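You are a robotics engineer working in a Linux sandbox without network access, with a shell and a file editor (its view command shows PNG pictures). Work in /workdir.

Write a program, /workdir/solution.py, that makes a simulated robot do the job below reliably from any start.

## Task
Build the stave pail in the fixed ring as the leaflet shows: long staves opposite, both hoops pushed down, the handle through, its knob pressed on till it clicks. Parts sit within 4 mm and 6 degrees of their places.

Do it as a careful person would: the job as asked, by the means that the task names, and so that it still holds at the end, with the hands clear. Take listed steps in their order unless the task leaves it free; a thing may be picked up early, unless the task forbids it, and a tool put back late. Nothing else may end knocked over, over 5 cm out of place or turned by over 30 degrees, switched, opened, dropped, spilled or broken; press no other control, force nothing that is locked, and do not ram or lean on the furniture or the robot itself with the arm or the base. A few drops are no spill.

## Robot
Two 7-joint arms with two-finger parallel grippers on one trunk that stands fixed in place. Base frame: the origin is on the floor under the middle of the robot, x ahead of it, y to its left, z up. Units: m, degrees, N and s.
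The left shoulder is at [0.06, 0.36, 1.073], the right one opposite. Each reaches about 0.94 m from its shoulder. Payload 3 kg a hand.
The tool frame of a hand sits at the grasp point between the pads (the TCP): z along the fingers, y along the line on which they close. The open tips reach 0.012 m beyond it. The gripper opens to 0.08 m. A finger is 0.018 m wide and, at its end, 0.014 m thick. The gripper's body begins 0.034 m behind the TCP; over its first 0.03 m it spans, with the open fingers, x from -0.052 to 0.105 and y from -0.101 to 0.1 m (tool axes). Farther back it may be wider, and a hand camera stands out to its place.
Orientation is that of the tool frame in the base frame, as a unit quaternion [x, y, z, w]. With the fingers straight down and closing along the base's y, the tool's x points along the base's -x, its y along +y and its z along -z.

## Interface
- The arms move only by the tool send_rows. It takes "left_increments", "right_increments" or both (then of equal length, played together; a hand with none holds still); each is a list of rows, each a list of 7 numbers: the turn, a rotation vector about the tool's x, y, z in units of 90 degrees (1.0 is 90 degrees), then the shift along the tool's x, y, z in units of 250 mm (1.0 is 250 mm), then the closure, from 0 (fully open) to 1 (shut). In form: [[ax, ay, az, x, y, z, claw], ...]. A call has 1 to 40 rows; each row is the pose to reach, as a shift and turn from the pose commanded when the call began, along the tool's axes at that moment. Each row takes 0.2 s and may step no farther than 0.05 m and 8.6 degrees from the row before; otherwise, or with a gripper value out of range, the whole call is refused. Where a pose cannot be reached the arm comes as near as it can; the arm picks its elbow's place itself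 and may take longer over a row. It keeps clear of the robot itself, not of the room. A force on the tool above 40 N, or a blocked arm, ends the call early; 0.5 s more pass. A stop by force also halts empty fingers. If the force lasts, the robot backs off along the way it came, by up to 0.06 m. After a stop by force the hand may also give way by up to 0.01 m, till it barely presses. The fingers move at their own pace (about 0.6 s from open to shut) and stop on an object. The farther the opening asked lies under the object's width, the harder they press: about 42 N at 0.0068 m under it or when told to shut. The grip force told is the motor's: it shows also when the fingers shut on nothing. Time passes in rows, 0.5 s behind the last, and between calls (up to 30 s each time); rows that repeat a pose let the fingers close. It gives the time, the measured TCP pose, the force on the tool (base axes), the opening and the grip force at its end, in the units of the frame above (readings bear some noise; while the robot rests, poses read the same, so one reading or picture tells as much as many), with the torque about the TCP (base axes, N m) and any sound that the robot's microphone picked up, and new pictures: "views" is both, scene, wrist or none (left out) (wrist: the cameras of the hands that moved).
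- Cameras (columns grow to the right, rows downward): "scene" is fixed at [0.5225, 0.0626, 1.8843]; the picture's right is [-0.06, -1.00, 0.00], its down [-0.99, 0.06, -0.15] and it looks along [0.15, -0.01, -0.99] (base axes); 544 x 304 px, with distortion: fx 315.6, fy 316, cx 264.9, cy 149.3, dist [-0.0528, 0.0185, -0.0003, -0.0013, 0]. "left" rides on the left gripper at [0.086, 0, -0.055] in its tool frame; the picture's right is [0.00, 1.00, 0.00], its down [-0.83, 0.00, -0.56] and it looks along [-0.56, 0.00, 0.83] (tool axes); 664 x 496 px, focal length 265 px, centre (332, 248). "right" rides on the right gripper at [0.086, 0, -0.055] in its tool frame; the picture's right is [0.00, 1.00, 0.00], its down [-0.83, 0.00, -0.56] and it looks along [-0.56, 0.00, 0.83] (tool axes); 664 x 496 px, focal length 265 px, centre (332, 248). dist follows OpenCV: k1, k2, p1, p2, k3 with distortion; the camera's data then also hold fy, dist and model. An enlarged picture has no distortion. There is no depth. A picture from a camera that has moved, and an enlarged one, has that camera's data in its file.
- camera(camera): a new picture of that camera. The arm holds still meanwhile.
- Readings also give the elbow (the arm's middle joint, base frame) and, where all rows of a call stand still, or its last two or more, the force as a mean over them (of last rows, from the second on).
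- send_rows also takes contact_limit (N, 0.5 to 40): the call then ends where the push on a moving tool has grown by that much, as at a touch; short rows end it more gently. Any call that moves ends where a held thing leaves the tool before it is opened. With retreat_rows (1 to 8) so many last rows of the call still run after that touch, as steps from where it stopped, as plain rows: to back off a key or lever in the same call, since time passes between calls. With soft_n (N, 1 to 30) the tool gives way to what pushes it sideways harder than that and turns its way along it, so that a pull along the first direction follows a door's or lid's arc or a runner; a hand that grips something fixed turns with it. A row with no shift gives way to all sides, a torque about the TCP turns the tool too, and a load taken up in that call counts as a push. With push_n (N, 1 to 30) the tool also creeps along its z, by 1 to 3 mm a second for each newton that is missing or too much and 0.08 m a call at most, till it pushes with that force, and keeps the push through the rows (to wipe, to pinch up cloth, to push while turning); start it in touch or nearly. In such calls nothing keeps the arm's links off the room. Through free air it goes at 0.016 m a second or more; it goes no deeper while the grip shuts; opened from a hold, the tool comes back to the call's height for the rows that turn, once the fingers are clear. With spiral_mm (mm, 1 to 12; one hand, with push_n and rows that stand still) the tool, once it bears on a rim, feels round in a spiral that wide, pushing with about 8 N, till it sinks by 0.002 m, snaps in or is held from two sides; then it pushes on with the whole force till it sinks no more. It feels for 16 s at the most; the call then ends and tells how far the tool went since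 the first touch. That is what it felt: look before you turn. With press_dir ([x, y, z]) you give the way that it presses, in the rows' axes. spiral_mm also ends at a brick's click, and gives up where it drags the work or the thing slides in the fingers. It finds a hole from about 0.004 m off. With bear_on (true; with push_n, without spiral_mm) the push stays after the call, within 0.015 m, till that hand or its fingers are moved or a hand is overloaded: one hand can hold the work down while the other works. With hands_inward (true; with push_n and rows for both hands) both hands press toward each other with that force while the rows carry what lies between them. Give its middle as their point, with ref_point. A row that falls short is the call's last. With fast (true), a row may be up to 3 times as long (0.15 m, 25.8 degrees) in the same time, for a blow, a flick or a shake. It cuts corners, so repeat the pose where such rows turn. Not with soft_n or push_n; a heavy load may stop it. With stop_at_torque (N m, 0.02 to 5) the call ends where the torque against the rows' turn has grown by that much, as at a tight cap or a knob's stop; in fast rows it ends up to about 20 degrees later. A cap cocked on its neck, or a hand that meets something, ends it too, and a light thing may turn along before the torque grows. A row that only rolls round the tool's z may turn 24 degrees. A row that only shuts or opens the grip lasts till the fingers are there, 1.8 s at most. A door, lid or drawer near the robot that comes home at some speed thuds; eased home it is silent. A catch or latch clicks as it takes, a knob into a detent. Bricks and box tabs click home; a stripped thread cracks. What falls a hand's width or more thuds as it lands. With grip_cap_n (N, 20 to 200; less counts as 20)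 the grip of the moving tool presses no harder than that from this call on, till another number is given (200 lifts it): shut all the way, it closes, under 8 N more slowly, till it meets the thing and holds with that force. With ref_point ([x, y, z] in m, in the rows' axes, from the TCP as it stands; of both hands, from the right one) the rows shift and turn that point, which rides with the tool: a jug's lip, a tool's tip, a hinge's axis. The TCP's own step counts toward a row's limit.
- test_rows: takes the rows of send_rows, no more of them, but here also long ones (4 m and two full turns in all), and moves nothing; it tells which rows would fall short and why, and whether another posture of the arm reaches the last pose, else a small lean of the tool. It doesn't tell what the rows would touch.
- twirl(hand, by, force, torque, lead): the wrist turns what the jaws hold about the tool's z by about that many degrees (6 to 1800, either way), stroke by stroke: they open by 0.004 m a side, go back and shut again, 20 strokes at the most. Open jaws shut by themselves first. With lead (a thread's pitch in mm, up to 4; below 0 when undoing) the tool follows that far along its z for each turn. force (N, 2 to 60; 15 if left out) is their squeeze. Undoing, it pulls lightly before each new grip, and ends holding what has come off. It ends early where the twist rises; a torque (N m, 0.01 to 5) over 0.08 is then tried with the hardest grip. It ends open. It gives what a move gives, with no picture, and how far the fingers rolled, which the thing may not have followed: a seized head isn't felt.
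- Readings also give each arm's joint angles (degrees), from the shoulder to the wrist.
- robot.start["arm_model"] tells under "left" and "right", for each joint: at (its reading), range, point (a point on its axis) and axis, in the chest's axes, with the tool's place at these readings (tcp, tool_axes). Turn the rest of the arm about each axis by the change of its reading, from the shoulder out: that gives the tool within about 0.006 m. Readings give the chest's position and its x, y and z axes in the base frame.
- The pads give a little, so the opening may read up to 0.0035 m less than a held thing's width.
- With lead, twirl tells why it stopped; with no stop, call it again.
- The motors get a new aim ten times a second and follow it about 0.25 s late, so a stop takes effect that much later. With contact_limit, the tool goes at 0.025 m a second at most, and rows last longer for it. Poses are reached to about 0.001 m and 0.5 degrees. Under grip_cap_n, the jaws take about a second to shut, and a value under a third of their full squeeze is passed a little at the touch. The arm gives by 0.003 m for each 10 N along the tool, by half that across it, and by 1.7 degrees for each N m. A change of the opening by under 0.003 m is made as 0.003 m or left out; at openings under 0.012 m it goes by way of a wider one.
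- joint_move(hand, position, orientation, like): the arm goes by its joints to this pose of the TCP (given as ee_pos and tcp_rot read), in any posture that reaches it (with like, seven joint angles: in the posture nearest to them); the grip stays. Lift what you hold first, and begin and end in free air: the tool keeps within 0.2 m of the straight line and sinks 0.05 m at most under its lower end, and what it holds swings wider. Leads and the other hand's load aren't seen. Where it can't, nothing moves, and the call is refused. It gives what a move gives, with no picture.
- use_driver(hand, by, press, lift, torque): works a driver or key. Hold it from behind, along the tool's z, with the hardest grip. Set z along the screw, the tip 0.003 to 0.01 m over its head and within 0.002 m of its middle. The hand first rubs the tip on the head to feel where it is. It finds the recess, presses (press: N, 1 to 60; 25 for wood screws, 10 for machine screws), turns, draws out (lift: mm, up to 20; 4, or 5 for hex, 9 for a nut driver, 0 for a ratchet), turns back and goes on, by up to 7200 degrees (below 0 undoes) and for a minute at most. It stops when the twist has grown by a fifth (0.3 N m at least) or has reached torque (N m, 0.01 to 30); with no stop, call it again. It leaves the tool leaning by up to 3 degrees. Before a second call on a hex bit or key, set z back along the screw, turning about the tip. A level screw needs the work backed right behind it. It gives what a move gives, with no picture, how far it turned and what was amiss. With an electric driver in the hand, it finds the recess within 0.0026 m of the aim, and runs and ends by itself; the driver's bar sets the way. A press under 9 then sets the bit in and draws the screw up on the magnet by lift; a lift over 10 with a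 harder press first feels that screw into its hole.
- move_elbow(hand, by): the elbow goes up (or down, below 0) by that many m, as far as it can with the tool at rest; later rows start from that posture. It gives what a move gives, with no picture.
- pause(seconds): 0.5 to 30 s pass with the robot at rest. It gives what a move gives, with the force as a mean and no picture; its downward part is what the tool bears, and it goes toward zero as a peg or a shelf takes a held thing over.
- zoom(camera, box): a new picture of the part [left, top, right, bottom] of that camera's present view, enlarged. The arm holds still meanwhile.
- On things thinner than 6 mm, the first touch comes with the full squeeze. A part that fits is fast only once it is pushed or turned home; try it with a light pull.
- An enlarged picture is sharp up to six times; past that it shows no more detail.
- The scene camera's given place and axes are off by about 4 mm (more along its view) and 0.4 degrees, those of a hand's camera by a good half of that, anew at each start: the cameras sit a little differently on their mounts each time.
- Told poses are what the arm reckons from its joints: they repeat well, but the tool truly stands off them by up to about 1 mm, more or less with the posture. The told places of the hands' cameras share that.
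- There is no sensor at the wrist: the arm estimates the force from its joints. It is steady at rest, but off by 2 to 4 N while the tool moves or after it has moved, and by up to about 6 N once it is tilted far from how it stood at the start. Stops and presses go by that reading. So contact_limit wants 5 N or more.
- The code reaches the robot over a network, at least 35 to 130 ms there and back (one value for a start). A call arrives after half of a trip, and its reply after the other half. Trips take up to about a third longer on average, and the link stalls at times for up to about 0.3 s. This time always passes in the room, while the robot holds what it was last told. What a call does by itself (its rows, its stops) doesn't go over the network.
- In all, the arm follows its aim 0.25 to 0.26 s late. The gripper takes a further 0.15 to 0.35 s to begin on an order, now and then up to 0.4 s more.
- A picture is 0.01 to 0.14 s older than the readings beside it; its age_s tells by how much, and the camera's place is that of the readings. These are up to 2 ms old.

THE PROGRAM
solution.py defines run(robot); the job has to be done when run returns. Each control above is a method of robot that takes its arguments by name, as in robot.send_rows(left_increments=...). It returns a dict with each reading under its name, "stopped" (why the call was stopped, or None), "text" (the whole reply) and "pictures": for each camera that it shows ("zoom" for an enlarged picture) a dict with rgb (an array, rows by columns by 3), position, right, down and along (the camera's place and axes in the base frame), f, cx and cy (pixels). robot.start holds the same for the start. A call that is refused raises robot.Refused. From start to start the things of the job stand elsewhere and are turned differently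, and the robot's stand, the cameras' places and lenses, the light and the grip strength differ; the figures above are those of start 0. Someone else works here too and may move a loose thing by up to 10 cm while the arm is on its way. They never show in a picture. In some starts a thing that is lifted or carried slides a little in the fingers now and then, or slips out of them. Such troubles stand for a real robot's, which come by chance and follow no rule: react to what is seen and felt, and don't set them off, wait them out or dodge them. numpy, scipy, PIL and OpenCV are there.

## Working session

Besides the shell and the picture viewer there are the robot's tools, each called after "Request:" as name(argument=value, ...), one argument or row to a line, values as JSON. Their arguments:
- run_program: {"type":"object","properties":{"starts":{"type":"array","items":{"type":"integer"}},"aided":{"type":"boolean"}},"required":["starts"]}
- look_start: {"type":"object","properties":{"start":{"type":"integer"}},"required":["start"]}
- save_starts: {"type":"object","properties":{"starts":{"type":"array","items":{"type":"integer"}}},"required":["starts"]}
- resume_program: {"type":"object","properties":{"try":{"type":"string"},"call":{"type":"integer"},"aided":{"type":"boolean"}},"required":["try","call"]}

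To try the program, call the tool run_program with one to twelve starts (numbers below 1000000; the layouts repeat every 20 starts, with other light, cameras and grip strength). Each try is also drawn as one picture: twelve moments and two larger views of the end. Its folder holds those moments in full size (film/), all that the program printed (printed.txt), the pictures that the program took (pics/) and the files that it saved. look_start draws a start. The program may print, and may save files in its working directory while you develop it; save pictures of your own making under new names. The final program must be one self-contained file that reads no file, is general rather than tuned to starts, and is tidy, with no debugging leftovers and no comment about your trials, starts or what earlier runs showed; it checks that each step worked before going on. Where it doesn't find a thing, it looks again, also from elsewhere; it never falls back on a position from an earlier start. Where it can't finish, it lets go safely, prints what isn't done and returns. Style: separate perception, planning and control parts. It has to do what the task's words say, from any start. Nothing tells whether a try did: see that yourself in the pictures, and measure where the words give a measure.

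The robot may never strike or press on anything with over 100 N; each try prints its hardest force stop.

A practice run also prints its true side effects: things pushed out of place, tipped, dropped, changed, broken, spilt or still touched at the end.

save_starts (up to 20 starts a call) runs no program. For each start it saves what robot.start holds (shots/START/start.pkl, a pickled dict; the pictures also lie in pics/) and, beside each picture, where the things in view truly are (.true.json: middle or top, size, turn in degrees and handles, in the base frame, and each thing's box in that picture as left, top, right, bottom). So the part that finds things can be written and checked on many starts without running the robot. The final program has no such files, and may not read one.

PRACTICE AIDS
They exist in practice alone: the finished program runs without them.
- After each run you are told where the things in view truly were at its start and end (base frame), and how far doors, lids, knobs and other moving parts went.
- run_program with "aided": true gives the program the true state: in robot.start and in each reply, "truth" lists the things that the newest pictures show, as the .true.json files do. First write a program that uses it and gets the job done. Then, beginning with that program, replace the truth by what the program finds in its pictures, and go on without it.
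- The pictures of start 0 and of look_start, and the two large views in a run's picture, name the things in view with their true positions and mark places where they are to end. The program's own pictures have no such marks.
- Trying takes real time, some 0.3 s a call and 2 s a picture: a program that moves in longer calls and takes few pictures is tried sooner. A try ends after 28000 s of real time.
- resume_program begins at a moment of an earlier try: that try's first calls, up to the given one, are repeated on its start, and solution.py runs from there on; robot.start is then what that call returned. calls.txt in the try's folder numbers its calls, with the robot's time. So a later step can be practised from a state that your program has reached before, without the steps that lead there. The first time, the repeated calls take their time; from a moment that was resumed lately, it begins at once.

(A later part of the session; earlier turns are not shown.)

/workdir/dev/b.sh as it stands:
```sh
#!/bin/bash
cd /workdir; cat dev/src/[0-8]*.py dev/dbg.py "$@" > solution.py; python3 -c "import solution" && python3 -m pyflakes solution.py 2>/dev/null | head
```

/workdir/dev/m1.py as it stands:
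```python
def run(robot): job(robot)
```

Request:
run_program(
  starts=[72,67,62,63,46,58],
  aided=true,
)

```text
start 72: the program ran to its end; ended at 777 s after 465 calls; force stops 0; side effects: none; picture: runs/067_start72/film.png
truly, at the start (base frame, m): long stave middle [0.854, -0.263, 0.843], turned -180.0 degrees; short stave middle [0.785, -0.18, 0.81], turned -180.0 degrees; short stave middle [0.785, -0.097, 0.81], turned -180.0 degrees; short stave middle [0.717, -0.263, 0.81], turned -180.0 degrees; short stave middle [0.717, -0.18, 0.81], turned -180.0 degrees; long stave middle [0.854, -0.097, 0.843], turned -180.0 degrees; short stave middle [0.717, -0.097, 0.81], turned -180.0 degrees; short stave middle [0.649, -0.263, 0.81], turned -180.0 degrees; short stave middle [0.649, -0.18, 0.81], turned -180.0 degrees; short stave middle [0.649, -0.097, 0.81], turned -180.0 degrees; broad hoop middle [0.895, 0.377, 0.749], turned -80.0 degrees; narrow hoop middle [0.683, 0.435, 0.746], turned -88.0 degrees; pail handle middle [0.644, 0.134, 0.758], turned 0.0 degrees; handle knob middle [0.636, 0.015, 0.75], turned 14.0 degrees; pail bottom middle [0.81, 0.1, 0.761], turned -90.0 degrees
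truly, at the end (base frame, m): long stave middle [0.811, 0.027, 0.85], turned -90.0 degrees; short stave middle [0.74, 0.123, 0.817], turned 162.0 degrees; short stave middle [0.74, 0.077, 0.817], turned -162.0 degrees; short stave middle [0.767, 0.159, 0.818], turned 126.0 degrees; short stave middle [0.768, 0.04, 0.817], turned -126.0 degrees; long stave middle [0.81, 0.172, 0.85], turned 89.0 degrees; short stave middle [0.854, 0.04, 0.817], turned -54.0 degrees; short stave middle [0.853, 0.16, 0.817], turned 54.0 degrees; short stave middle [0.879, 0.122, 0.817], turned 17.0 degrees; short stave middle [0.88, 0.077, 0.817], turned -18.0 degrees; broad hoop middle [0.895, 0.377, 0.749], turned -80.0 degrees; narrow hoop middle [0.683, 0.435, 0.746], turned -88.0 degrees; pail handle middle [0.644, 0.134, 0.758], turned 0.0 degrees; handle knob middle [0.636, 0.015, 0.75], turned 14.0 degrees

start 67: the program ran to its end; ended at 1004 s after 569 calls; force stops 0; side effects: none; picture: runs/067_start67/film.png
truly, at the start (base frame, m): long stave middle [0.854, -0.263, 0.843], turned -180.0 degrees; short stave middle [0.785, -0.18, 0.81], turned -180.0 degrees; short stave middle [0.785, -0.097, 0.81], turned -180.0 degrees; short stave middle [0.717, -0.263, 0.81], turned -180.0 degrees; short stave middle [0.717, -0.18, 0.81], turned -180.0 degrees; long stave middle [0.854, -0.097, 0.843], turned -180.0 degrees; short stave middle [0.717, -0.097, 0.81], turned -180.0 degrees; short stave middle [0.649, -0.263, 0.81], turned -180.0 degrees; short stave middle [0.649, -0.18, 0.81], turned -180.0 degrees; short stave middle [0.649, -0.097, 0.81], turned -180.0 degrees; broad hoop middle [0.895, 0.337, 0.749], turned -84.0 degrees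; narrow hoop middle [0.693, 0.359, 0.746], turned -90.0 degrees; pail handle middle [0.644, 0.134, 0.758], turned 0.0 degrees; handle knob middle [0.63, 0.007, 0.75], turned 25.0 degrees; pail bottom middle [0.81, 0.1, 0.761], turned -90.0 degrees
truly, at the end (base frame, m): long stave middle [0.81, 0.028, 0.85], turned -90.0 degrees; short stave middle [0.74, 0.123, 0.817], turned 162.0 degrees; short stave middle [0.74, 0.077, 0.817], turned -162.0 degrees; short stave middle [0.767, 0.16, 0.817], turned 126.0 degrees; short stave middle [0.767, 0.041, 0.817], turned -125.0 degrees; long stave middle [0.81, 0.172, 0.85], turned 89.0 degrees; short stave middle [0.853, 0.04, 0.817], turned -54.0 degrees; short stave middle [0.854, 0.159, 0.817], turned 54.0 degrees; short stave middle [0.88, 0.123, 0.817], turned 18.0 degrees; short stave middle [0.879, 0.078, 0.817], turned -18.0 degrees; broad hoop middle [0.895, 0.337, 0.749], turned -84.0 degrees; narrow hoop middle [0.693, 0.359, 0.746], turned -90.0 degrees; pail handle middle [0.644, 0.134, 0.758], turned 0.0 degrees; handle knob middle [0.63, 0.007, 0.75], turned 25.0 degrees

start 62: the program ran to its end; ended at 1138 s after 645 calls; force stops 0; side effects: none; picture: runs/067_start62/film.png
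truly, at the start (base frame, m): long stave middle [0.854, -0.263, 0.843], turned -180.0 degrees; short stave middle [0.785, -0.18, 0.81], turned -180.0 degrees; short stave middle [0.785, -0.097, 0.81], turned -180.0 degrees; short stave middle [0.717, -0.263, 0.81], turned -180.0 degrees; short stave middle [0.717, -0.18, 0.81], turned -180.0 degrees; long stave middle [0.854, -0.097, 0.843], turned -180.0 degrees; short stave middle [0.717, -0.097, 0.81], turned -180.0 degrees; short stave middle [0.649, -0.263, 0.81], turned -180.0 degrees; short stave middle [0.649, -0.18, 0.81], turned -180.0 degrees; short stave middle [0.649, -0.097, 0.81], turned -180.0 degrees; broad hoop middle [0.882, 0.308, 0.749], turned -89.0 degrees; narrow hoop middle [0.685, 0.489, 0.746], turned -94.0 degrees; pail handle middle [0.644, 0.134, 0.758], turned 0.0 degrees; handle knob middle [0.639, -0.006, 0.75], turned -2.0 degrees; pail bottom middle [0.81, 0.1, 0.761], turned -90.0 degrees
truly, at the end (base frame, m): long stave middle [0.81, 0.028, 0.85], turned -89.0 degrees; short stave middle [0.74, 0.122, 0.817], turned 162.0 degrees; short stave middle [0.74, 0.077, 0.817], turned -163.0 degrees; short stave middle [0.768, 0.16, 0.817], turned 126.0 degrees; short stave middle [0.767, 0.04, 0.818], turned -126.0 degrees; long stave middle [0.811, 0.172, 0.85], turned 89.0 degrees; short stave middle [0.853, 0.04, 0.817], turned -54.0 degrees; short stave middle [0.855, 0.158, 0.817], turned 54.0 degrees; short stave middle [0.881, 0.121, 0.817], turned 17.0 degrees; short stave middle [0.88, 0.076, 0.817], turned -19.0 degrees; broad hoop middle [0.882, 0.308, 0.749], turned -89.0 degrees; narrow hoop middle [0.685, 0.489, 0.746], turned -94.0 degrees; pail handle middle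 [0.644, 0.134, 0.758], turned 0.0 degrees; handle knob middle [0.639, -0.006, 0.75], turned -2.0 degrees

start 63: the program ran to its end; ended at 1372 s after 764 calls; force stops 0; side effects: none; picture: runs/067_start63/film.png
truly, at the start (base frame, m): long stave middle [0.854, -0.263, 0.843], turned -180.0 degrees; short stave middle [0.785, -0.18, 0.81], turned -180.0 degrees; short stave middle [0.785, -0.097, 0.81], turned -180.0 degrees; short stave middle [0.717, -0.263, 0.81], turned -180.0 degrees; short stave middle [0.717, -0.18, 0.81], turned -180.0 degrees; long stave middle [0.854, -0.097, 0.843], turned -180.0 degrees; short stave middle [0.717, -0.097, 0.81], turned -180.0 degrees; short stave middle [0.649, -0.263, 0.81], turned -180.0 degrees; short stave middle [0.649, -0.18, 0.81], turned -180.0 degrees; short stave middle [0.649, -0.097, 0.81], turned -180.0 degrees; broad hoop middle [0.876, 0.328, 0.749], turned -88.0 degrees; narrow hoop middle [0.692, 0.483, 0.746], turned -90.0 degrees; pail handle middle [0.644, 0.134, 0.758], turned 0.0 degrees; handle knob middle [0.693, -0.025, 0.75], turned -7.0 degrees; pail bottom middle [0.81, 0.1, 0.761], turned -90.0 degrees
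truly, at the end (base frame, m): long stave middle [0.81, 0.028, 0.85], turned -90.0 degrees; short stave middle [0.741, 0.077, 0.817], turned -162.0 degrees; short stave middle [0.767, 0.159, 0.817], turned 126.0 degrees; short stave middle [0.74, 0.123, 0.818], turned 162.0 degrees; short stave middle [0.768, 0.04, 0.817], turned -126.0 degrees; long stave middle [0.81, 0.172, 0.85], turned 89.0 degrees; short stave middle [0.88, 0.122, 0.818], turned 17.0 degrees; short stave middle [0.854, 0.158, 0.817], turned 54.0 degrees; short stave middle [0.88, 0.077, 0.817], turned -19.0 degrees; short stave middle [0.853, 0.04, 0.817], turned -54.0 degrees; broad hoop middle [0.876, 0.328, 0.749], turned -88.0 degrees; narrow hoop middle [0.692, 0.483, 0.746], turned -90.0 degrees; pail handle middle [0.644, 0.134, 0.758], turned 0.0 degrees; handle knob middle [0.693, -0.025, 0.75], turned -7.0 degrees

start 46: the program ran to its end; ended at 985 s after 579 calls; force stops 0; side effects: none; picture: runs/067_start46/film.png
truly, at the start (base frame, m): long stave middle [0.854, -0.263, 0.843], turned -180.0 degrees; short stave middle [0.785, -0.18, 0.81], turned -180.0 degrees; short stave middle [0.785, -0.097, 0.81], turned -180.0 degrees; short stave middle [0.717, -0.263, 0.81], turned -180.0 degrees; short stave middle [0.717, -0.18, 0.81], turned -180.0 degrees; long stave middle [0.854, -0.097, 0.843], turned -180.0 degrees; short stave middle [0.717, -0.097, 0.81], turned -180.0 degrees; short stave middle [0.649, -0.263, 0.81], turned -180.0 degrees; short stave middle [0.649, -0.18, 0.81], turned -180.0 degrees; short stave middle [0.649, -0.097, 0.81], turned -180.0 degrees; broad hoop middle [0.889, 0.372, 0.749], turned -98.0 degrees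; narrow hoop middle [0.669, 0.491, 0.746], turned -90.0 degrees; pail handle middle [0.644, 0.134, 0.758], turned 0.0 degrees; handle knob middle [0.599, -0.008, 0.75], turned 1.0 degrees; pail bottom middle [0.81, 0.1, 0.761], turned -90.0 degrees
truly, at the end (base frame, m): long stave middle [0.81, 0.028, 0.85], turned -90.0 degrees; short stave middle [0.74, 0.122, 0.817], turned 162.0 degrees; short stave middle [0.741, 0.076, 0.817], turned -162.0 degrees; short stave middle [0.767, 0.159, 0.817], turned 126.0 degrees; short stave middle [0.767, 0.039, 0.818], turned -125.0 degrees; long stave middle [0.81, 0.172, 0.85], turned 90.0 degrees; short stave middle [0.88, 0.122, 0.817], turned 18.0 degrees; short stave middle [0.853, 0.16, 0.818], turned 54.0 degrees; short stave middle [0.88, 0.076, 0.817], turned -18.0 degrees; short stave middle [0.853, 0.04, 0.817], turned -54.0 degrees; broad hoop middle [0.889, 0.372, 0.749], turned -98.0 degrees; narrow hoop middle [0.669, 0.491, 0.746], turned -90.0 degrees; pail handle middle [0.644, 0.134, 0.758], turned 0.0 degrees; handle knob middle [0.599, -0.008, 0.75], turned 1.0 degrees

start 58: the program ran to its end; ended at 835 s after 496 calls; force stops 0; side effects: none; picture: runs/067_start58/film.png
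truly, at the start (base frame, m): long stave middle [0.854, -0.263, 0.843], turned -180.0 degrees; short stave middle [0.785, -0.18, 0.81], turned -180.0 degrees; short stave middle [0.785, -0.097, 0.81], turned -180.0 degrees; short stave middle [0.717, -0.263, 0.81], turned -180.0 degrees; short stave middle [0.717, -0.18, 0.81], turned -180.0 degrees; long stave middle [0.854, -0.097, 0.843], turned -180.0 degrees; short stave middle [0.717, -0.097, 0.81], turned -180.0 degrees; short stave middle [0.649, -0.263, 0.81], turned -180.0 degrees; short stave middle [0.649, -0.18, 0.81], turned -180.0 degrees; short stave middle [0.649, -0.097, 0.81], turned -180.0 degrees; broad hoop middle [0.905, 0.332, 0.749], turned -95.0 degrees; narrow hoop middle [0.675, 0.34, 0.746], turned -89.0 degrees; pail handle middle [0.644, 0.134, 0.758], turned 0.0 degrees; handle knob middle [0.675, 0.017, 0.75], turned -1.0 degrees; pail bottom middle [0.81, 0.1, 0.761], turned -90.0 degrees
truly, at the end (base frame, m): long stave middle [0.81, 0.028, 0.85], turned -90.0 degrees; short stave middle [0.74, 0.122, 0.817], turned 162.0 degrees; short stave middle [0.74, 0.077, 0.817], turned -162.0 degrees; short stave middle [0.767, 0.16, 0.817], turned 126.0 degrees; short stave middle [0.767, 0.041, 0.817], turned -126.0 degrees; long stave middle [0.81, 0.172, 0.85], turned 89.0 degrees; short stave middle [0.853, 0.041, 0.817], turned -55.0 degrees; short stave middle [0.854, 0.159, 0.817], turned 55.0 degrees; short stave middle [0.881, 0.123, 0.817], turned 18.0 degrees; short stave middle [0.88, 0.077, 0.817], turned -19.0 degrees; broad hoop middle [0.905, 0.332, 0.749], turned -95.0 degrees; narrow hoop middle [0.675, 0.34, 0.746], turned -89.0 degrees; pail handle middle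 [0.644, 0.134, 0.758], turned 0.0 degrees; handle knob middle [0.675, 0.017, 0.75], turned -1.0 degrees
```

```bash
cd /workdir; cat > dev/ev.sh <<'E'
#!/bin/bash
for d in /workdir/runs/$1*; do echo "== $(basename $d)"; grep -E "DROP|REVIEW|PICKUP|PRINT|Error|heard|SURE|left the tool" $d/dbg.txt | grep -v "mm high" | sed -e 's/Standing the staves: //; s/; looking them over//; s/PRINT //; s/  */ /g; s/vs truth/~/g; s/np.float64//; s/array//g; s/STOP stopped in//; s/: the held thing.*//; s/strays \[.*\] missing/missing/' | grep -v -E "dropped|A stave has fallen|slipped out" | cut -c1-${2:-150}; done
E
dev/ev.sh 067
```

```text
== 067_start46
[151] A stave leans; setting it upright
[267] as it is held, there is no way down to the stave's place
[327] REVIEW racked 7 seated 3 missing 0 0 79
== 067_start58
== 067_start62
[153] A stave leans; setting it upright
[233] A stave leans; setting it upright
[488] as it is held, there is no way down to the stave's place
[550] REVIEW racked 3 seated 7 missing 0 0 69
== 067_start63
[103]  row 21 (left hand)
[164] SURE L [780.9 62.1 777.1] 0.83 ~ [ 0.5 0.5 -0.8] tilt 85/85.1
[164] REVIEW racked 9 seated 0 missing 0 0 192
[173] PICKUP [780.9 62.1 777.1] out [ 0. 0.9 10. ] up [-1.4 -9.9 0.8] ('left', (5.0), 'edge', ([81.2, 0. , 72.9]), ([-0.6, -4.8, -8.8]), 0.072) 10
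[288] REVIEW racked 10 seated 0 missing 0 0 94
[625]  row 4 (right hand)
[669] REVIEW racked 3 seated 7 missing 0 0 82
== 067_start67
[363]  row 4 (left hand)
[406] REVIEW racked 5 seated 5 missing 0 0 79
== 067_start72
```

```bash
cd /workdir; for r in 46 62; do grep -E "^\[(1[3-8][0-9])\]" runs/067_start$r/dbg.txt | grep -E "seated|held|->" | sed -e 's/  */ /g' | cut -c1-150; done;  grep -E "^\[(2[56][0-9])\]" runs/067_start46/dbg.txt | grep -E "seat|held|->" | sed -e 's/  */ /g' | cut -c1-150; grep -E "^\[(4[78][0-9])\]" runs/067_start62/dbg.txt | grep -E "seat|held|->" | sed -e 's/  */ /g' | cut -c1-150;  dev/b.sh dev/m1.py
```

```text
[141] seated 90 lean -11.7 sway -0.5 foot [-1. -0.6 3.7] sup 0.70 vs truth [ 0. -0.6 1.5] tilt 12/11.8
[146] seated 90 lean -12.1 sway -0.1 foot [-0.3 -0.3 2.3] sup 0.77 vs truth [ 0.3 -0.4 -0.1] tilt 12/12.1
[151] seated 90 lean -12.1 sway 0.0 foot [-0.4 -0.4 2.3] sup 0.77 vs truth [ 0.6 -0.4 -0.1] tilt 12/12.1
[169] -> l90 r71 z0 t0
[187] held LON shift [-1.8 1. 1.6] turn [2.2 1.1 2.6] sup 0.74 vs truth [-0.2 1.1 -0.8] tilt 1/1.3
[189] held LON shift [-0.6 -0. 0.3] turn [1.3 0.1 1.4] sup 0.80 vs truth [-0.2 1. -0.2] tilt 0/0.2
[143] seated 90 lean -8.8 sway -1.0 foot [-1. 0.6 7. ] sup 0.73 vs truth [-2. -0.3 5.9] tilt 9/8.9
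[148] seated 90 lean -9.2 sway 0.1 foot [-0.1 0.1 1.6] sup 0.78 vs truth [-0. 0.1 0.3] tilt 9/9.2
[153] seated 90 lean -9.2 sway -0.0 foot [-0.1 -0.1 1.6] sup 0.74 vs truth [0. 0. 0.4] tilt 9/9.2
[171] -> l90 r71 z0 t0
[189] held LON shift [-0.8 -0.7 0.4] turn [ 0.2 -0. -0.7] sup 0.85 vs truth [-0.1 -0.1 0.1] tilt 1/0.8
[252] -> l-92 r72 z0 t0 | l90 r71 z0 t0 | s-55 r73 z0 t0
[252] === seat -18 left cost 6.7
[267] held SHO shift [-8.9 -0.3 1.5] turn [-0.2 5. -1.6] sup 0.89 vs truth [ 0.3 0.1 -0.2] tilt 13/13.2
[267] PRINT Standing the staves: as it is held, there is no way down to the stave's place; looking them over
[472] seated 18 lean -0.0 sway 0.1 foot [-0.3 -2.4 0.1] sup 0.70 vs truth [ 0.5 -0.6 0.6] tilt 0/0.1
[472] -> l-90 r72 z0 t0 | s-126 r74 z0 t0 | l90 r71 z0 t0 | s-54 r74 z0 t0 | s53 r73 z0 t0 | s17 r73 z0 t0 | s-19 r74 z0 t0
[472] === seat 126 right cost 1.4
[488] held SHO shift [-11.8 -1.1 -5.2] turn [ 0.1 -0. -0.7] sup 0.80 vs truth [ 0.5 0.7 -0.3] tilt 2/2.4
[488] PRINT Standing the staves: as it is held, there is no way down to the stave's place; looking them over
```

Request:
run_program(
  starts=[75,76,77,78,79,80,81,82,83,84,85,86],
  aided=true,
)

```text
start 75: the program ran to its end; ended at 1710 s after 1055 calls; force stops 0; side effects: none; picture: runs/068_start75/film.png
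truly, at the start (base frame, m): long stave middle [0.854, -0.263, 0.843], turned -180.0 degrees; short stave middle [0.785, -0.18, 0.81], turned -180.0 degrees; short stave middle [0.785, -0.097, 0.81], turned -180.0 degrees; short stave middle [0.717, -0.263, 0.81], turned -180.0 degrees; short stave middle [0.717, -0.18, 0.81], turned -180.0 degrees; long stave middle [0.854, -0.097, 0.843], turned -180.0 degrees; short stave middle [0.717, -0.097, 0.81], turned -180.0 degrees; short stave middle [0.649, -0.263, 0.81], turned -180.0 degrees; short stave middle [0.649, -0.18, 0.81], turned -180.0 degrees; short stave middle [0.649, -0.097, 0.81], turned -180.0 degrees; broad hoop middle [0.895, 0.361, 0.749], turned -82.0 degrees; narrow hoop middle [0.703, 0.43, 0.746], turned -88.0 degrees; pail handle middle [0.644, 0.134, 0.758], turned 0.0 degrees; handle knob middle [0.597, 0.035, 0.75], turned 2.0 degrees; pail bottom middle [0.81, 0.1, 0.761], turned -90.0 degrees
truly, at the end (base frame, m): long stave middle [0.81, 0.028, 0.85], turned -90.0 degrees; short stave middle [0.74, 0.121, 0.817], turned 162.0 degrees; short stave middle [0.767, 0.159, 0.817], turned 126.0 degrees; short stave middle [0.74, 0.076, 0.817], turned -161.0 degrees; short stave middle [0.767, 0.04, 0.817], turned -126.0 degrees; long stave middle [0.81, 0.171, 0.85], turned 90.0 degrees; short stave middle [0.879, 0.123, 0.817], turned 18.0 degrees; short stave middle [0.853, 0.159, 0.817], turned 54.0 degrees; short stave middle [0.88, 0.076, 0.817], turned -19.0 degrees; short stave middle [0.853, 0.04, 0.817], turned -54.0 degrees; broad hoop middle [0.81, 0.099, 0.792], turned -102.0 degrees; narrow hoop middle [0.81, 0.1, 0.853], turned 12.0 degrees; pail handle middle [0.81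, 0.103, 0.919], turned 0.0 degrees; handle knob middle [0.811, 0.015, 0.919], turned 0.0 degrees

start 76: the program ran to its end; ended at 2554 s after 1417 calls; force stops 0; side effects: none; picture: runs/068_start76/film.png
truly, at the start (base frame, m): long stave middle [0.854, -0.263, 0.843], turned -180.0 degrees; short stave middle [0.785, -0.18, 0.81], turned -180.0 degrees; short stave middle [0.785, -0.097, 0.81], turned -180.0 degrees; short stave middle [0.717, -0.263, 0.81], turned -180.0 degrees; short stave middle [0.717, -0.18, 0.81], turned -180.0 degrees; long stave middle [0.854, -0.097, 0.843], turned -180.0 degrees; short stave middle [0.717, -0.097, 0.81], turned -180.0 degrees; short stave middle [0.649, -0.263, 0.81], turned -180.0 degrees; short stave middle [0.649, -0.18, 0.81], turned -180.0 degrees; short stave middle [0.649, -0.097, 0.81], turned -180.0 degrees; broad hoop middle [0.883, 0.339, 0.749], turned -89.0 degrees; narrow hoop middle [0.692, 0.448, 0.746], turned -91.0 degrees; pail handle middle [0.644, 0.134, 0.758], turned 0.0 degrees; handle knob middle [0.632, -0.026, 0.75], turned 18.0 degrees; pail bottom middle [0.81, 0.1, 0.761], turned -90.0 degrees
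truly, at the end (base frame, m): long stave middle [0.81, 0.172, 0.85], turned 88.0 degrees; short stave middle [0.74, 0.077, 0.817], turned -162.0 degrees; short stave middle [0.767, 0.159, 0.817], turned 125.0 degrees; short stave middle [0.74, 0.122, 0.818], turned 161.0 degrees; short stave middle [0.766, 0.04, 0.817], turned -127.0 degrees; long stave middle [0.81, 0.028, 0.85], turned -91.0 degrees; short stave middle [0.88, 0.122, 0.817], turned 18.0 degrees; short stave middle [0.853, 0.159, 0.817], turned 55.0 degrees; short stave middle [0.88, 0.077, 0.817], turned -18.0 degrees; short stave middle [0.854, 0.04, 0.817], turned -54.0 degrees; broad hoop middle [0.883, 0.339, 0.749], turned -89.0 degrees; narrow hoop middle [0.692, 0.448, 0.746], turned -91.0 degrees; pail handle middle [0.645, 0.134, 0.758], turned 0.0 degrees; handle knob middle [0.632, -0.026, 0.75], turned 18.0 degrees
GAVE UP 1 no further stave gets into the ring

start 77: the program ran to its end; ended at 1391 s after 937 calls; force stops 0; side effects: none; picture: runs/068_start77/film.png
truly, at the start (base frame, m): long stave middle [0.854, -0.263, 0.843], turned -180.0 degrees; short stave middle [0.785, -0.18, 0.81], turned -180.0 degrees; short stave middle [0.785, -0.097, 0.81], turned -180.0 degrees; short stave middle [0.717, -0.263, 0.81], turned -180.0 degrees; short stave middle [0.717, -0.18, 0.81], turned -180.0 degrees; long stave middle [0.854, -0.097, 0.843], turned -180.0 degrees; short stave middle [0.717, -0.097, 0.81], turned -180.0 degrees; short stave middle [0.649, -0.263, 0.81], turned -180.0 degrees; short stave middle [0.649, -0.18, 0.81], turned -180.0 degrees; short stave middle [0.649, -0.097, 0.81], turned -180.0 degrees; broad hoop middle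 [0.943, 0.347, 0.749], turned -73.0 degrees; narrow hoop middle [0.701, 0.41, 0.746], turned -94.0 degrees; pail handle middle [0.644, 0.134, 0.758], turned 0.0 degrees; handle knob middle [0.724, -0.012, 0.75], turned 9.0 degrees; pail bottom middle [0.81, 0.1, 0.761], turned -90.0 degrees
truly, at the end (base frame, m): long stave middle [0.811, 0.029, 0.85], turned -90.0 degrees; short stave middle [0.74, 0.123, 0.817], turned 162.0 degrees; short stave middle [0.74, 0.077, 0.817], turned -161.0 degrees; short stave middle [0.767, 0.159, 0.817], turned 126.0 degrees; short stave middle [0.767, 0.041, 0.817], turned -126.0 degrees; long stave middle [0.81, 0.172, 0.85], turned 90.0 degrees; short stave middle [0.854, 0.041, 0.817], turned -54.0 degrees; short stave middle [0.853, 0.16, 0.817], turned 54.0 degrees; short stave middle [0.88, 0.123, 0.817], turned 18.0 degrees; short stave middle [0.88, 0.078, 0.817], turned -18.0 degrees; broad hoop middle [0.81, 0.1, 0.792], turned -82.0 degrees; narrow hoop middle [0.81, 0.101, 0.853], turned 124.0 degrees; pail handle middle [0.809, 0.103, 0.919], turned 0.0 degrees; handle knob middle [0.81, 0.015, 0.919], turned -180.0 degrees

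start 78: the program ran to its end; ended at 1458 s after 940 calls; force stops 0; side effects: none; picture: runs/068_start78/film.png
truly, at the start (base frame, m): long stave middle [0.854, -0.263, 0.843], turned -180.0 degrees; short stave middle [0.785, -0.18, 0.81], turned -180.0 degrees; short stave middle [0.785, -0.097, 0.81], turned -180.0 degrees; short stave middle [0.717, -0.263, 0.81], turned -180.0 degrees; short stave middle [0.717, -0.18, 0.81], turned -180.0 degrees; long stave middle [0.854, -0.097, 0.843], turned -180.0 degrees; short stave middle [0.717, -0.097, 0.81], turned -180.0 degrees; short stave middle [0.649, -0.263, 0.81], turned -180.0 degrees; short stave middle [0.649, -0.18, 0.81], turned -180.0 degrees; short stave middle [0.649, -0.097, 0.81], turned -180.0 degrees; broad hoop middle [0.905, 0.332, 0.749], turned -95.0 degrees; narrow hoop middle [0.675, 0.34, 0.746], turned -89.0 degrees; pail handle middle [0.644, 0.134, 0.758], turned 0.0 degrees; handle knob middle [0.675, 0.017, 0.75], turned -1.0 degrees; pail bottom middle [0.81, 0.1, 0.761], turned -90.0 degrees
truly, at the end (base frame, m): long stave middle [0.809, 0.028, 0.85], turned -90.0 degrees; short stave middle [0.74, 0.124, 0.817], turned 162.0 degrees; short stave middle [0.74, 0.077, 0.817], turned -162.0 degrees; short stave middle [0.768, 0.16, 0.817], turned 126.0 degrees; short stave middle [0.766, 0.04, 0.817], turned -126.0 degrees; long stave middle [0.811, 0.172, 0.85], turned 89.0 degrees; short stave middle [0.88, 0.122, 0.817], turned 17.0 degrees; short stave middle [0.854, 0.159, 0.817], turned 53.0 degrees; short stave middle [0.879, 0.076, 0.817], turned -18.0 degrees; short stave middle [0.853, 0.04, 0.817], turned -54.0 degrees; broad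 hoop middle [0.809, 0.1, 0.792], turned -115.0 degrees; narrow hoop middle [0.809, 0.1, 0.853], turned 10.0 degrees; pail handle middle [0.809, 0.104, 0.919], turned -1.0 degrees; handle knob middle [0.808, 0.016, 0.919], turned -1.0 degrees

start 79: the program ran to its end; ended at 1401 s after 910 calls; force stops 0; side effects: none; picture: runs/068_start79/film.png
truly, at the start (base frame, m): long stave middle [0.854, -0.263, 0.843], turned -180.0 degrees; short stave middle [0.785, -0.18, 0.81], turned -180.0 degrees; short stave middle [0.785, -0.097, 0.81], turned -180.0 degrees; short stave middle [0.717, -0.263, 0.81], turned -180.0 degrees; short stave middle [0.717, -0.18, 0.81], turned -180.0 degrees; long stave middle [0.854, -0.097, 0.843], turned -180.0 degrees; short stave middle [0.717, -0.097, 0.81], turned -180.0 degrees; short stave middle [0.649, -0.263, 0.81], turned -180.0 degrees; short stave middle [0.649, -0.18, 0.81], turned -180.0 degrees; short stave middle [0.649, -0.097, 0.81], turned -180.0 degrees; broad hoop middle [0.901, 0.374, 0.749], turned -97.0 degrees; narrow hoop middle [0.693, 0.467, 0.746], turned -87.0 degrees; pail handle middle [0.644, 0.134, 0.758], turned 0.0 degrees; handle knob middle [0.696, -0.016, 0.75], turned -24.0 degrees; pail bottom middle [0.81, 0.1, 0.761], turned -90.0 degrees
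truly, at the end (base frame, m): long stave middle [0.808, 0.028, 0.85], turned -91.0 degrees; short stave middle [0.74, 0.123, 0.817], turned 161.0 degrees; short stave middle [0.739, 0.078, 0.817], turned -163.0 degrees; short stave middle [0.768, 0.16, 0.817], turned 126.0 degrees; short stave middle [0.765, 0.041, 0.818], turned -127.0 degrees; long stave middle [0.811, 0.172, 0.85], turned 90.0 degrees; short stave middle [0.852, 0.04, 0.817], turned -54.0 degrees; short stave middle [0.854, 0.159, 0.818], turned 53.0 degrees; short stave middle [0.879, 0.122, 0.817], turned 17.0 degrees; short stave middle [0.879, 0.077, 0.817], turned -18.0 degrees; broad hoop middle [0.809, 0.1, 0.792], turned -119.0 degrees; narrow hoop middle [0.809, 0.1, 0.853], turned 12.0 degrees; pail handle middle [0.809, 0.104, 0.919], turned -2.0 degrees; handle knob middle [0.806, 0.016, 0.919], turned -2.0 degrees

start 80: the program ran to its end; ended at 1375 s after 897 calls; force stops 0; side effects: none; picture: runs/068_start80/film.png
truly, at the start (base frame, m): long stave middle [0.854, -0.263, 0.843], turned -180.0 degrees; short stave middle [0.785, -0.18, 0.81], turned -180.0 degrees; short stave middle [0.785, -0.097, 0.81], turned -180.0 degrees; short stave middle [0.717, -0.263, 0.81], turned -180.0 degrees; short stave middle [0.717, -0.18, 0.81], turned -180.0 degrees; long stave middle [0.854, -0.097, 0.843], turned -180.0 degrees; short stave middle [0.717, -0.097, 0.81], turned -180.0 degrees; short stave middle [0.649, -0.263, 0.81], turned -180.0 degrees; short stave middle [0.649, -0.18, 0.81], turned -180.0 degrees; short stave middle [0.649, -0.097, 0.81], turned -180.0 degrees; broad hoop middle [0.87, 0.335, 0.749], turned -90.0 degrees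; narrow hoop middle [0.761, 0.514, 0.746], turned -86.0 degrees; pail handle middle [0.644, 0.134, 0.758], turned 0.0 degrees; handle knob middle [0.674, -0.003, 0.75], turned 25.0 degrees; pail bottom middle [0.81, 0.1, 0.761], turned -90.0 degrees
truly, at the end (base frame, m): long stave middle [0.81, 0.028, 0.85], turned -90.0 degrees; short stave middle [0.741, 0.123, 0.817], turned 162.0 degrees; short stave middle [0.741, 0.077, 0.817], turned -161.0 degrees; short stave middle [0.767, 0.16, 0.817], turned 126.0 degrees; short stave middle [0.767, 0.04, 0.817], turned -126.0 degrees; long stave middle [0.81, 0.172, 0.85], turned 90.0 degrees; short stave middle [0.88, 0.123, 0.817], turned 18.0 degrees; short stave middle [0.853, 0.16, 0.817], turned 55.0 degrees; short stave middle [0.88, 0.077, 0.817], turned -19.0 degrees; short stave middle [0.853, 0.041, 0.817], turned -55.0 degrees; broad hoop middle [0.81, 0.101, 0.792], turned -100.0 degrees; narrow hoop middle [0.81, 0.1, 0.853], turned -47.0 degrees; pail handle middle [0.81, 0.104, 0.919], turned 0.0 degrees; handle knob middle [0.809, 0.016, 0.919], turned 180.0 degrees

start 81: the program ran to its end; ended at 1349 s after 868 calls; force stops 0; side effects: none; picture: runs/068_start81/film.png
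truly, at the start (base frame, m): long stave middle [0.854, -0.263, 0.843], turned -180.0 degrees; short stave middle [0.785, -0.18, 0.81], turned -180.0 degrees; short stave middle [0.785, -0.097, 0.81], turned -180.0 degrees; short stave middle [0.717, -0.263, 0.81], turned -180.0 degrees; short stave middle [0.717, -0.18, 0.81], turned -180.0 degrees; long stave middle [0.854, -0.097, 0.843], turned -180.0 degrees; short stave middle [0.717, -0.097, 0.81], turned -180.0 degrees; short stave middle [0.649, -0.263, 0.81], turned -180.0 degrees; short stave middle [0.649, -0.18, 0.81], turned -180.0 degrees; short stave middle [0.649, -0.097, 0.81], turned -180.0 degrees; broad hoop middle [0.87, 0.335, 0.749], turned -90.0 degrees; narrow hoop middle [0.688, 0.414, 0.746], turned -86.0 degrees; pail handle middle [0.644, 0.134, 0.758], turned 0.0 degrees; handle knob middle [0.671, 0.014, 0.75], turned -19.0 degrees; pail bottom middle [0.81, 0.1, 0.761], turned -90.0 degrees
truly, at the end (base frame, m): long stave middle [0.81, 0.028, 0.85], turned -90.0 degrees; short stave middle [0.74, 0.122, 0.817], turned 162.0 degrees; short stave middle [0.74, 0.077, 0.817], turned -161.0 degrees; short stave middle [0.768, 0.16, 0.817], turned 126.0 degrees; short stave middle [0.767, 0.04, 0.817], turned -126.0 degrees; long stave middle [0.811, 0.171, 0.85], turned 90.0 degrees; short stave middle [0.88, 0.122, 0.817], turned 18.0 degrees; short stave middle [0.854, 0.159, 0.817], turned 54.0 degrees; short stave middle [0.88, 0.077, 0.817], turned -18.0 degrees; short stave middle [0.853, 0.041, 0.817], turned -54.0 degrees; broad hoop middle [0.81, 0.1, 0.792], turned -101.0 degrees; narrow hoop middle [0.81, 0.1, 0.853], turned 15.0 degrees; pail handle middle [0.811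, 0.102, 0.919], turned 0.0 degrees; handle knob middle [0.811, 0.014, 0.919], turned 0.0 degrees

start 82: the program ran to its end; ended at 1347 s after 891 calls; force stops 0; side effects: none; picture: runs/068_start82/film.png
truly, at the start (base frame, m): long stave middle [0.854, -0.263, 0.843], turned -180.0 degrees; short stave middle [0.785, -0.18, 0.81], turned -180.0 degrees; short stave middle [0.785, -0.097, 0.81], turned -180.0 degrees; short stave middle [0.717, -0.263, 0.81], turned -180.0 degrees; short stave middle [0.717, -0.18, 0.81], turned -180.0 degrees; long stave middle [0.854, -0.097, 0.843], turned -180.0 degrees; short stave middle [0.717, -0.097, 0.81], turned -180.0 degrees; short stave middle [0.649, -0.263, 0.81], turned -180.0 degrees; short stave middle [0.649, -0.18, 0.81], turned -180.0 degrees; short stave middle [0.649, -0.097, 0.81], turned -180.0 degrees; broad hoop middle [0.882, 0.308, 0.749], turned -89.0 degrees; narrow hoop middle [0.685, 0.489, 0.746], turned -94.0 degrees; pail handle middle [0.644, 0.134, 0.758], turned 0.0 degrees; handle knob middle [0.639, -0.006, 0.75], turned -2.0 degrees; pail bottom middle [0.81, 0.1, 0.761], turned -90.0 degrees
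truly, at the end (base frame, m): long stave middle [0.81, 0.028, 0.85], turned -90.0 degrees; short stave middle [0.74, 0.122, 0.817], turned 162.0 degrees; short stave middle [0.74, 0.077, 0.817], turned -162.0 degrees; short stave middle [0.768, 0.16, 0.817], turned 126.0 degrees; short stave middle [0.767, 0.04, 0.817], turned -126.0 degrees; long stave middle [0.811, 0.171, 0.85], turned 90.0 degrees; short stave middle [0.853, 0.04, 0.817], turned -54.0 degrees; short stave middle [0.854, 0.158, 0.817], turned 54.0 degrees; short stave middle [0.88, 0.122, 0.817], turned 17.0 degrees; short stave middle [0.88, 0.076, 0.817], turned -19.0 degrees; broad hoop middle [0.81, 0.099, 0.792], turned -109.0 degrees; narrow hoop middle [0.81, 0.1, 0.853], turned 106.0 degrees; pail handle middle [0.81, 0.103, 0.919], turned -1.0 degrees; handle knob middle [0.809, 0.015, 0.919], turned -1.0 degrees

start 83: the program ran to its end; ended at 3839 s after 2064 calls; force stops 1, the hardest at 42 N; side effects: none; picture: runs/068_start83/film.png
truly, at the start (base frame, m): long stave middle [0.854, -0.263, 0.843], turned -180.0 degrees; short stave middle [0.785, -0.18, 0.81], turned -180.0 degrees; short stave middle [0.785, -0.097, 0.81], turned -180.0 degrees; short stave middle [0.717, -0.263, 0.81], turned -180.0 degrees; short stave middle [0.717, -0.18, 0.81], turned -180.0 degrees; long stave middle [0.854, -0.097, 0.843], turned -180.0 degrees; short stave middle [0.717, -0.097, 0.81], turned -180.0 degrees; short stave middle [0.649, -0.263, 0.81], turned -180.0 degrees; short stave middle [0.649, -0.18, 0.81], turned -180.0 degrees; short stave middle [0.649, -0.097, 0.81], turned -180.0 degrees; broad hoop middle [0.876, 0.328, 0.749], turned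 -88.0 degrees; narrow hoop middle [0.692, 0.483, 0.746], turned -90.0 degrees; pail handle middle [0.644, 0.134, 0.758], turned 0.0 degrees; handle knob middle [0.693, -0.025, 0.75], turned -7.0 degrees; pail bottom middle [0.81, 0.1, 0.761], turned -90.0 degrees
truly, at the end (base frame, m): long stave middle [0.81, 0.028, 0.85], turned -90.0 degrees; short stave middle [0.736, -0.008, 0.747], turned -82.0 degrees; short stave middle [0.767, 0.16, 0.817], turned 126.0 degrees; short stave middle [0.767, 0.04, 0.817], turned -126.0 degrees; short stave middle [0.853, 0.16, 0.817], turned 53.0 degrees; long stave middle [0.81, 0.172, 0.85], turned 89.0 degrees; short stave middle [0.81, 0.101, 0.774], turned 18.0 degrees; short stave middle [0.879, 0.121, 0.817], turned 18.0 degrees; short stave middle [0.88, 0.076, 0.817], turned -18.0 degrees; short stave middle [0.853, 0.04, 0.817], turned -54.0 degrees; broad hoop middle [0.876, 0.328, 0.749], turned -88.0 degrees; narrow hoop middle [0.692, 0.483, 0.746], turned -90.0 degrees; pail handle middle [0.644, 0.134, 0.758], turned 0.0 degrees; handle knob middle [0.689, -0.032, 0.75], turned -16.0 degrees
GAVE UP 1 no further stave gets into the ring

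start 84: the program ran to its end; ended at 1975 s after 1191 calls; force stops 0; side effects: none; picture: runs/068_start84/film.png
truly, at the start (base frame, m): long stave middle [0.854, -0.263, 0.843], turned -180.0 degrees; short stave middle [0.785, -0.18, 0.81], turned -180.0 degrees; short stave middle [0.785, -0.097, 0.81], turned -180.0 degrees; short stave middle [0.717, -0.263, 0.81], turned -180.0 degrees; short stave middle [0.717, -0.18, 0.81], turned -180.0 degrees; long stave middle [0.854, -0.097, 0.843], turned -180.0 degrees; short stave middle [0.717, -0.097, 0.81], turned -180.0 degrees; short stave middle [0.649, -0.263, 0.81], turned -180.0 degrees; short stave middle [0.649, -0.18, 0.81], turned -180.0 degrees; short stave middle [0.649, -0.097, 0.81], turned -180.0 degrees; broad hoop middle [0.882, 0.335, 0.749], turned -87.0 degrees; narrow hoop middle [0.686, 0.45, 0.746], turned -98.0 degrees; pail handle middle [0.644, 0.134, 0.758], turned 0.0 degrees; handle knob middle [0.681, 0.003, 0.75], turned 25.0 degrees; pail bottom middle [0.81, 0.1, 0.761], turned -90.0 degrees
truly, at the end (base frame, m): long stave middle [0.811, 0.028, 0.85], turned -90.0 degrees; short stave middle [0.74, 0.121, 0.817], turned 161.0 degrees; short stave middle [0.768, 0.16, 0.817], turned 125.0 degrees; short stave middle [0.741, 0.076, 0.817], turned -162.0 degrees; short stave middle [0.768, 0.04, 0.817], turned -126.0 degrees; long stave middle [0.811, 0.172, 0.85], turned 89.0 degrees; short stave middle [0.854, 0.041, 0.817], turned -54.0 degrees; short stave middle [0.854, 0.159, 0.817], turned 53.0 degrees; short stave middle [0.88, 0.122, 0.817], turned 17.0 degrees; short stave middle [0.88, 0.077, 0.817], turned -19.0 degrees;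 broad hoop middle [0.81, 0.1, 0.792], turned -68.0 degrees; narrow hoop middle [0.81, 0.1, 0.853], turned 104.0 degrees; pail handle middle [0.81, 0.103, 0.919], turned 0.0 degrees; handle knob middle [0.81, 0.015, 0.919], turned 0.0 degrees

start 85: the program ran to its end; ended at 1418 s after 905 calls; force stops 0; side effects: none; picture: runs/068_start85/film.png
truly, at the start (base frame, m): long stave middle [0.854, -0.263, 0.843], turned -180.0 degrees; short stave middle [0.785, -0.18, 0.81], turned -180.0 degrees; short stave middle [0.785, -0.097, 0.81], turned -180.0 degrees; short stave middle [0.717, -0.263, 0.81], turned -180.0 degrees; short stave middle [0.717, -0.18, 0.81], turned -180.0 degrees; long stave middle [0.854, -0.097, 0.843], turned -180.0 degrees; short stave middle [0.717, -0.097, 0.81], turned -180.0 degrees; short stave middle [0.649, -0.263, 0.81], turned -180.0 degrees; short stave middle [0.649, -0.18, 0.81], turned -180.0 degrees; short stave middle [0.649, -0.097, 0.81], turned -180.0 degrees; broad hoop middle [0.925, 0.348, 0.749], turned -99.0 degrees; narrow hoop middle [0.708, 0.396, 0.746], turned -96.0 degrees; pail handle middle [0.644, 0.134, 0.758], turned 0.0 degrees; handle knob middle [0.603, 0.009, 0.75], turned 9.0 degrees; pail bottom middle [0.81, 0.1, 0.761], turned -90.0 degrees
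truly, at the end (base frame, m): long stave middle [0.811, 0.028, 0.85], turned -90.0 degrees; short stave middle [0.741, 0.123, 0.817], turned 162.0 degrees; short stave middle [0.741, 0.076, 0.817], turned -162.0 degrees; short stave middle [0.768, 0.16, 0.817], turned 126.0 degrees; short stave middle [0.768, 0.04, 0.817], turned -126.0 degrees; long stave middle [0.811, 0.172, 0.85], turned 89.0 degrees; short stave middle [0.854, 0.041, 0.817], turned -54.0 degrees; short stave middle [0.854, 0.159, 0.817], turned 53.0 degrees; short stave middle [0.88, 0.122, 0.817], turned 18.0 degrees; short stave middle [0.88, 0.077, 0.817], turned -18.0 degrees; broad hoop middle [0.811, 0.1, 0.792], turned -118.0 degrees; narrow hoop middle [0.811, 0.1, 0.853], turned 6.0 degrees; pail handle middle [0.811, 0.103, 0.919], turned -1.0 degrees; handle knob middle [0.81, 0.015, 0.919], turned -1.0 degrees

start 86: the program ran to its end; ended at 1213 s after 774 calls; force stops 0; side effects: none; picture: runs/068_start86/film.png
truly, at the start (base frame, m): long stave middle [0.854, -0.263, 0.843], turned -180.0 degrees; short stave middle [0.785, -0.18, 0.81], turned -180.0 degrees; short stave middle [0.785, -0.097, 0.81], turned -180.0 degrees; short stave middle [0.717, -0.263, 0.81], turned -180.0 degrees; short stave middle [0.717, -0.18, 0.81], turned -180.0 degrees; long stave middle [0.854, -0.097, 0.843], turned -180.0 degrees; short stave middle [0.717, -0.097, 0.81], turned -180.0 degrees; short stave middle [0.649, -0.263, 0.81], turned -180.0 degrees; short stave middle [0.649, -0.18, 0.81], turned -180.0 degrees; short stave middle [0.649, -0.097, 0.81], turned -180.0 degrees; broad hoop middle [0.889, 0.372, 0.749], turned -98.0 degrees;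 narrow hoop middle [0.669, 0.491, 0.746], turned -90.0 degrees; pail handle middle [0.644, 0.134, 0.758], turned 0.0 degrees; handle knob middle [0.599, -0.008, 0.75], turned 1.0 degrees; pail bottom middle [0.81, 0.1, 0.761], turned -90.0 degrees
truly, at the end (base frame, m): long stave middle [0.81, 0.028, 0.85], turned -90.0 degrees; short stave middle [0.742, 0.125, 0.818], turned 163.0 degrees; short stave middle [0.74, 0.076, 0.818], turned -162.0 degrees; short stave middle [0.766, 0.163, 0.818], turned 126.0 degrees; short stave middle [0.767, 0.04, 0.818], turned -125.0 degrees; long stave middle [0.808, 0.177, 0.851], turned 90.0 degrees; short stave middle [0.853, 0.041, 0.818], turned -54.0 degrees; short stave middle [0.849, 0.153, 0.818], turned 54.0 degrees; short stave middle [0.882, 0.121, 0.818], turned 17.0 degrees; short stave middle [0.881, 0.076, 0.818], turned -19.0 degrees; broad hoop middle [0.81, 0.101, 0.793], turned -119.0 degrees; narrow hoop middle [0.767, 0.156, 0.834], turned 15.0 degrees; pail handle middle [0.644, 0.134, 0.758], turned 0.0 degrees; handle knob middle [0.599, -0.008, 0.75], turned 1.0 degrees
GAVE UP 3 it is nowhere to be seen
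```

```bash
cd /workdir; for n in 75 77 78 79 80 81 82 84 85 86; do dev/ev.sh 068_start$n 110; done; dev/ev.sh 068_start76 130 | head -30
```

```text
== 068_start75
[210] as it is held, there is no way down to the stave's place
[269] REVIEW racked 8 seated 2 missing 0 0 105
[478] as it is held, there is no way down to the stave's place
[539] REVIEW racked 3 seated 7 missing 0 0 95
[1025] heard: snap
== 068_start77
[542] heard: thud
[607] Picking up a part: it is no longer where it lay
[902] heard: snap
== 068_start78
[151] A stave leans; setting it upright
[179] A stave leans; setting it upright
[568] heard: thud
[910] heard: snap
== 068_start79
[543] heard: thud
[876] heard: snap
== 068_start80
[151] A stave leans; setting it upright
[867] heard: snap
== 068_start81
[838] heard: snap
== 068_start82
[863] heard: snap
== 068_start84
[141] The bottom has shifted; dragging it back
[388] as it is held, there is no way down to the stave's place
[448] REVIEW racked 5 seated 5 missing 0 0 110
[471] as it is held, there is no way down to the stave's place
[531] REVIEW racked 5 seated 5 missing 0 0 83
[618] as it is held, there is no way down to the stave's place
[679] REVIEW racked 3 seated 7 missing 0 0 90
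[1161] heard: snap
== 068_start85
[875] heard: snap
== 068_start86
[206]  row 4 (left hand)
[246] REVIEW racked 8 seated 2 missing 0 0 85
[604] heard: thud
[673]  row 18 (left hand)
[770] GAVE UP 3 it is nowhere to be seen
== 068_start76
[103]  row 5 (left hand)
[162] SURE L [955. -83.1 761.7] 0.77 ~ [ 0.6 -0.5 -0.6] tilt 96/95.8
[162] REVIEW racked 9 seated 0 missing 0 0 189
[167] PICKUP [955. -83.1 761.7] out [ 1. -0.1 9.9] up [ 9.9 1.1 -1. ] ('right', (15.4), 'edge', ([86.1, 0. , 14.9]), ([ 2.8, 2.6, 
[177]  row 4 (right hand)
[239] SURE L [955.1 -75.9 763.6] 0.50 ~ [ 0.6 -0.3 0.3] tilt 95/105.0
[239] REVIEW racked 9 seated 0 missing 1 0 156
[602] a stave is lost or lies where no hand can take it
[662] SURE L [955.6 -76. 761.8] 0.52 ~ [ 0.2 -0.5 -1.5] tilt 95/103.8
[662] REVIEW racked 0 seated 8 missing 1 1 196
[668] a stave is lost or lies where no hand can take it
[729] SURE L [955.8 -76. 763.1] 0.79 ~ [ 0.4 -0.4 -0.2] tilt 95/95.1
[729] REVIEW racked 0 seated 8 missing 0 1 147
[735] PICKUP [955.8 -76. 763.1] out [ 0.9 -0. 10. ] up [ 9.9 1.3 -0.9] ('right', (1.1), 'edge', ([78.8, 0. , 40.7]), ([ 5.9, 0.9, 
[837] REVIEW racked 1 seated 7 missing 0 2 78
[852]  row 14 (right hand)
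[896] REVIEW racked 0 seated 8 missing 1 1 99
[901] a stave is lost or lies where no hand can take it
[942] REVIEW racked 0 seated 8 missing 1 1 99
[952] a stave is lost or lies where no hand can take it
[1012] SURE L [709.7 -10. 776.6] 0.74 ~ [0.3 0.6 0.3] tilt 92/91.1
[1012] REVIEW racked 0 seated 8 missing 0 1 138
[1017] PICKUP [709.7 -10. 776.6] out [2.4 1.8 9.5] up [-5.5 8.4 -0.2] ('right', (9.5), 'face', ([ 70.3, -20.2, 105. ]), ([ 6.1, -1
[1024] the fingers did not close on it
[1087] SURE L [722.6 -5.4 768.8] 0.73 ~ [ 0.2 0.2 -0.5] tilt 98/97.9
[1087] REVIEW racked 0 seated 8 missing 0 1 154
[1089] PICKUP [722.6 -5.4 768.8] out [1.9 2.3 9.5] up [-4.2 9. -1.4] ('right', (1.7), 'edge', ([73.2, 0. , 72.5]), ([-2.5, 1.9, -9
[1207] SURE S [646.7 107.5 767.6] 0.28 ~ [-93.7 -15. -50.7] tilt 0/89.0
[1207] REVIEW racked 1 seated 8 missing 0 1 120
```

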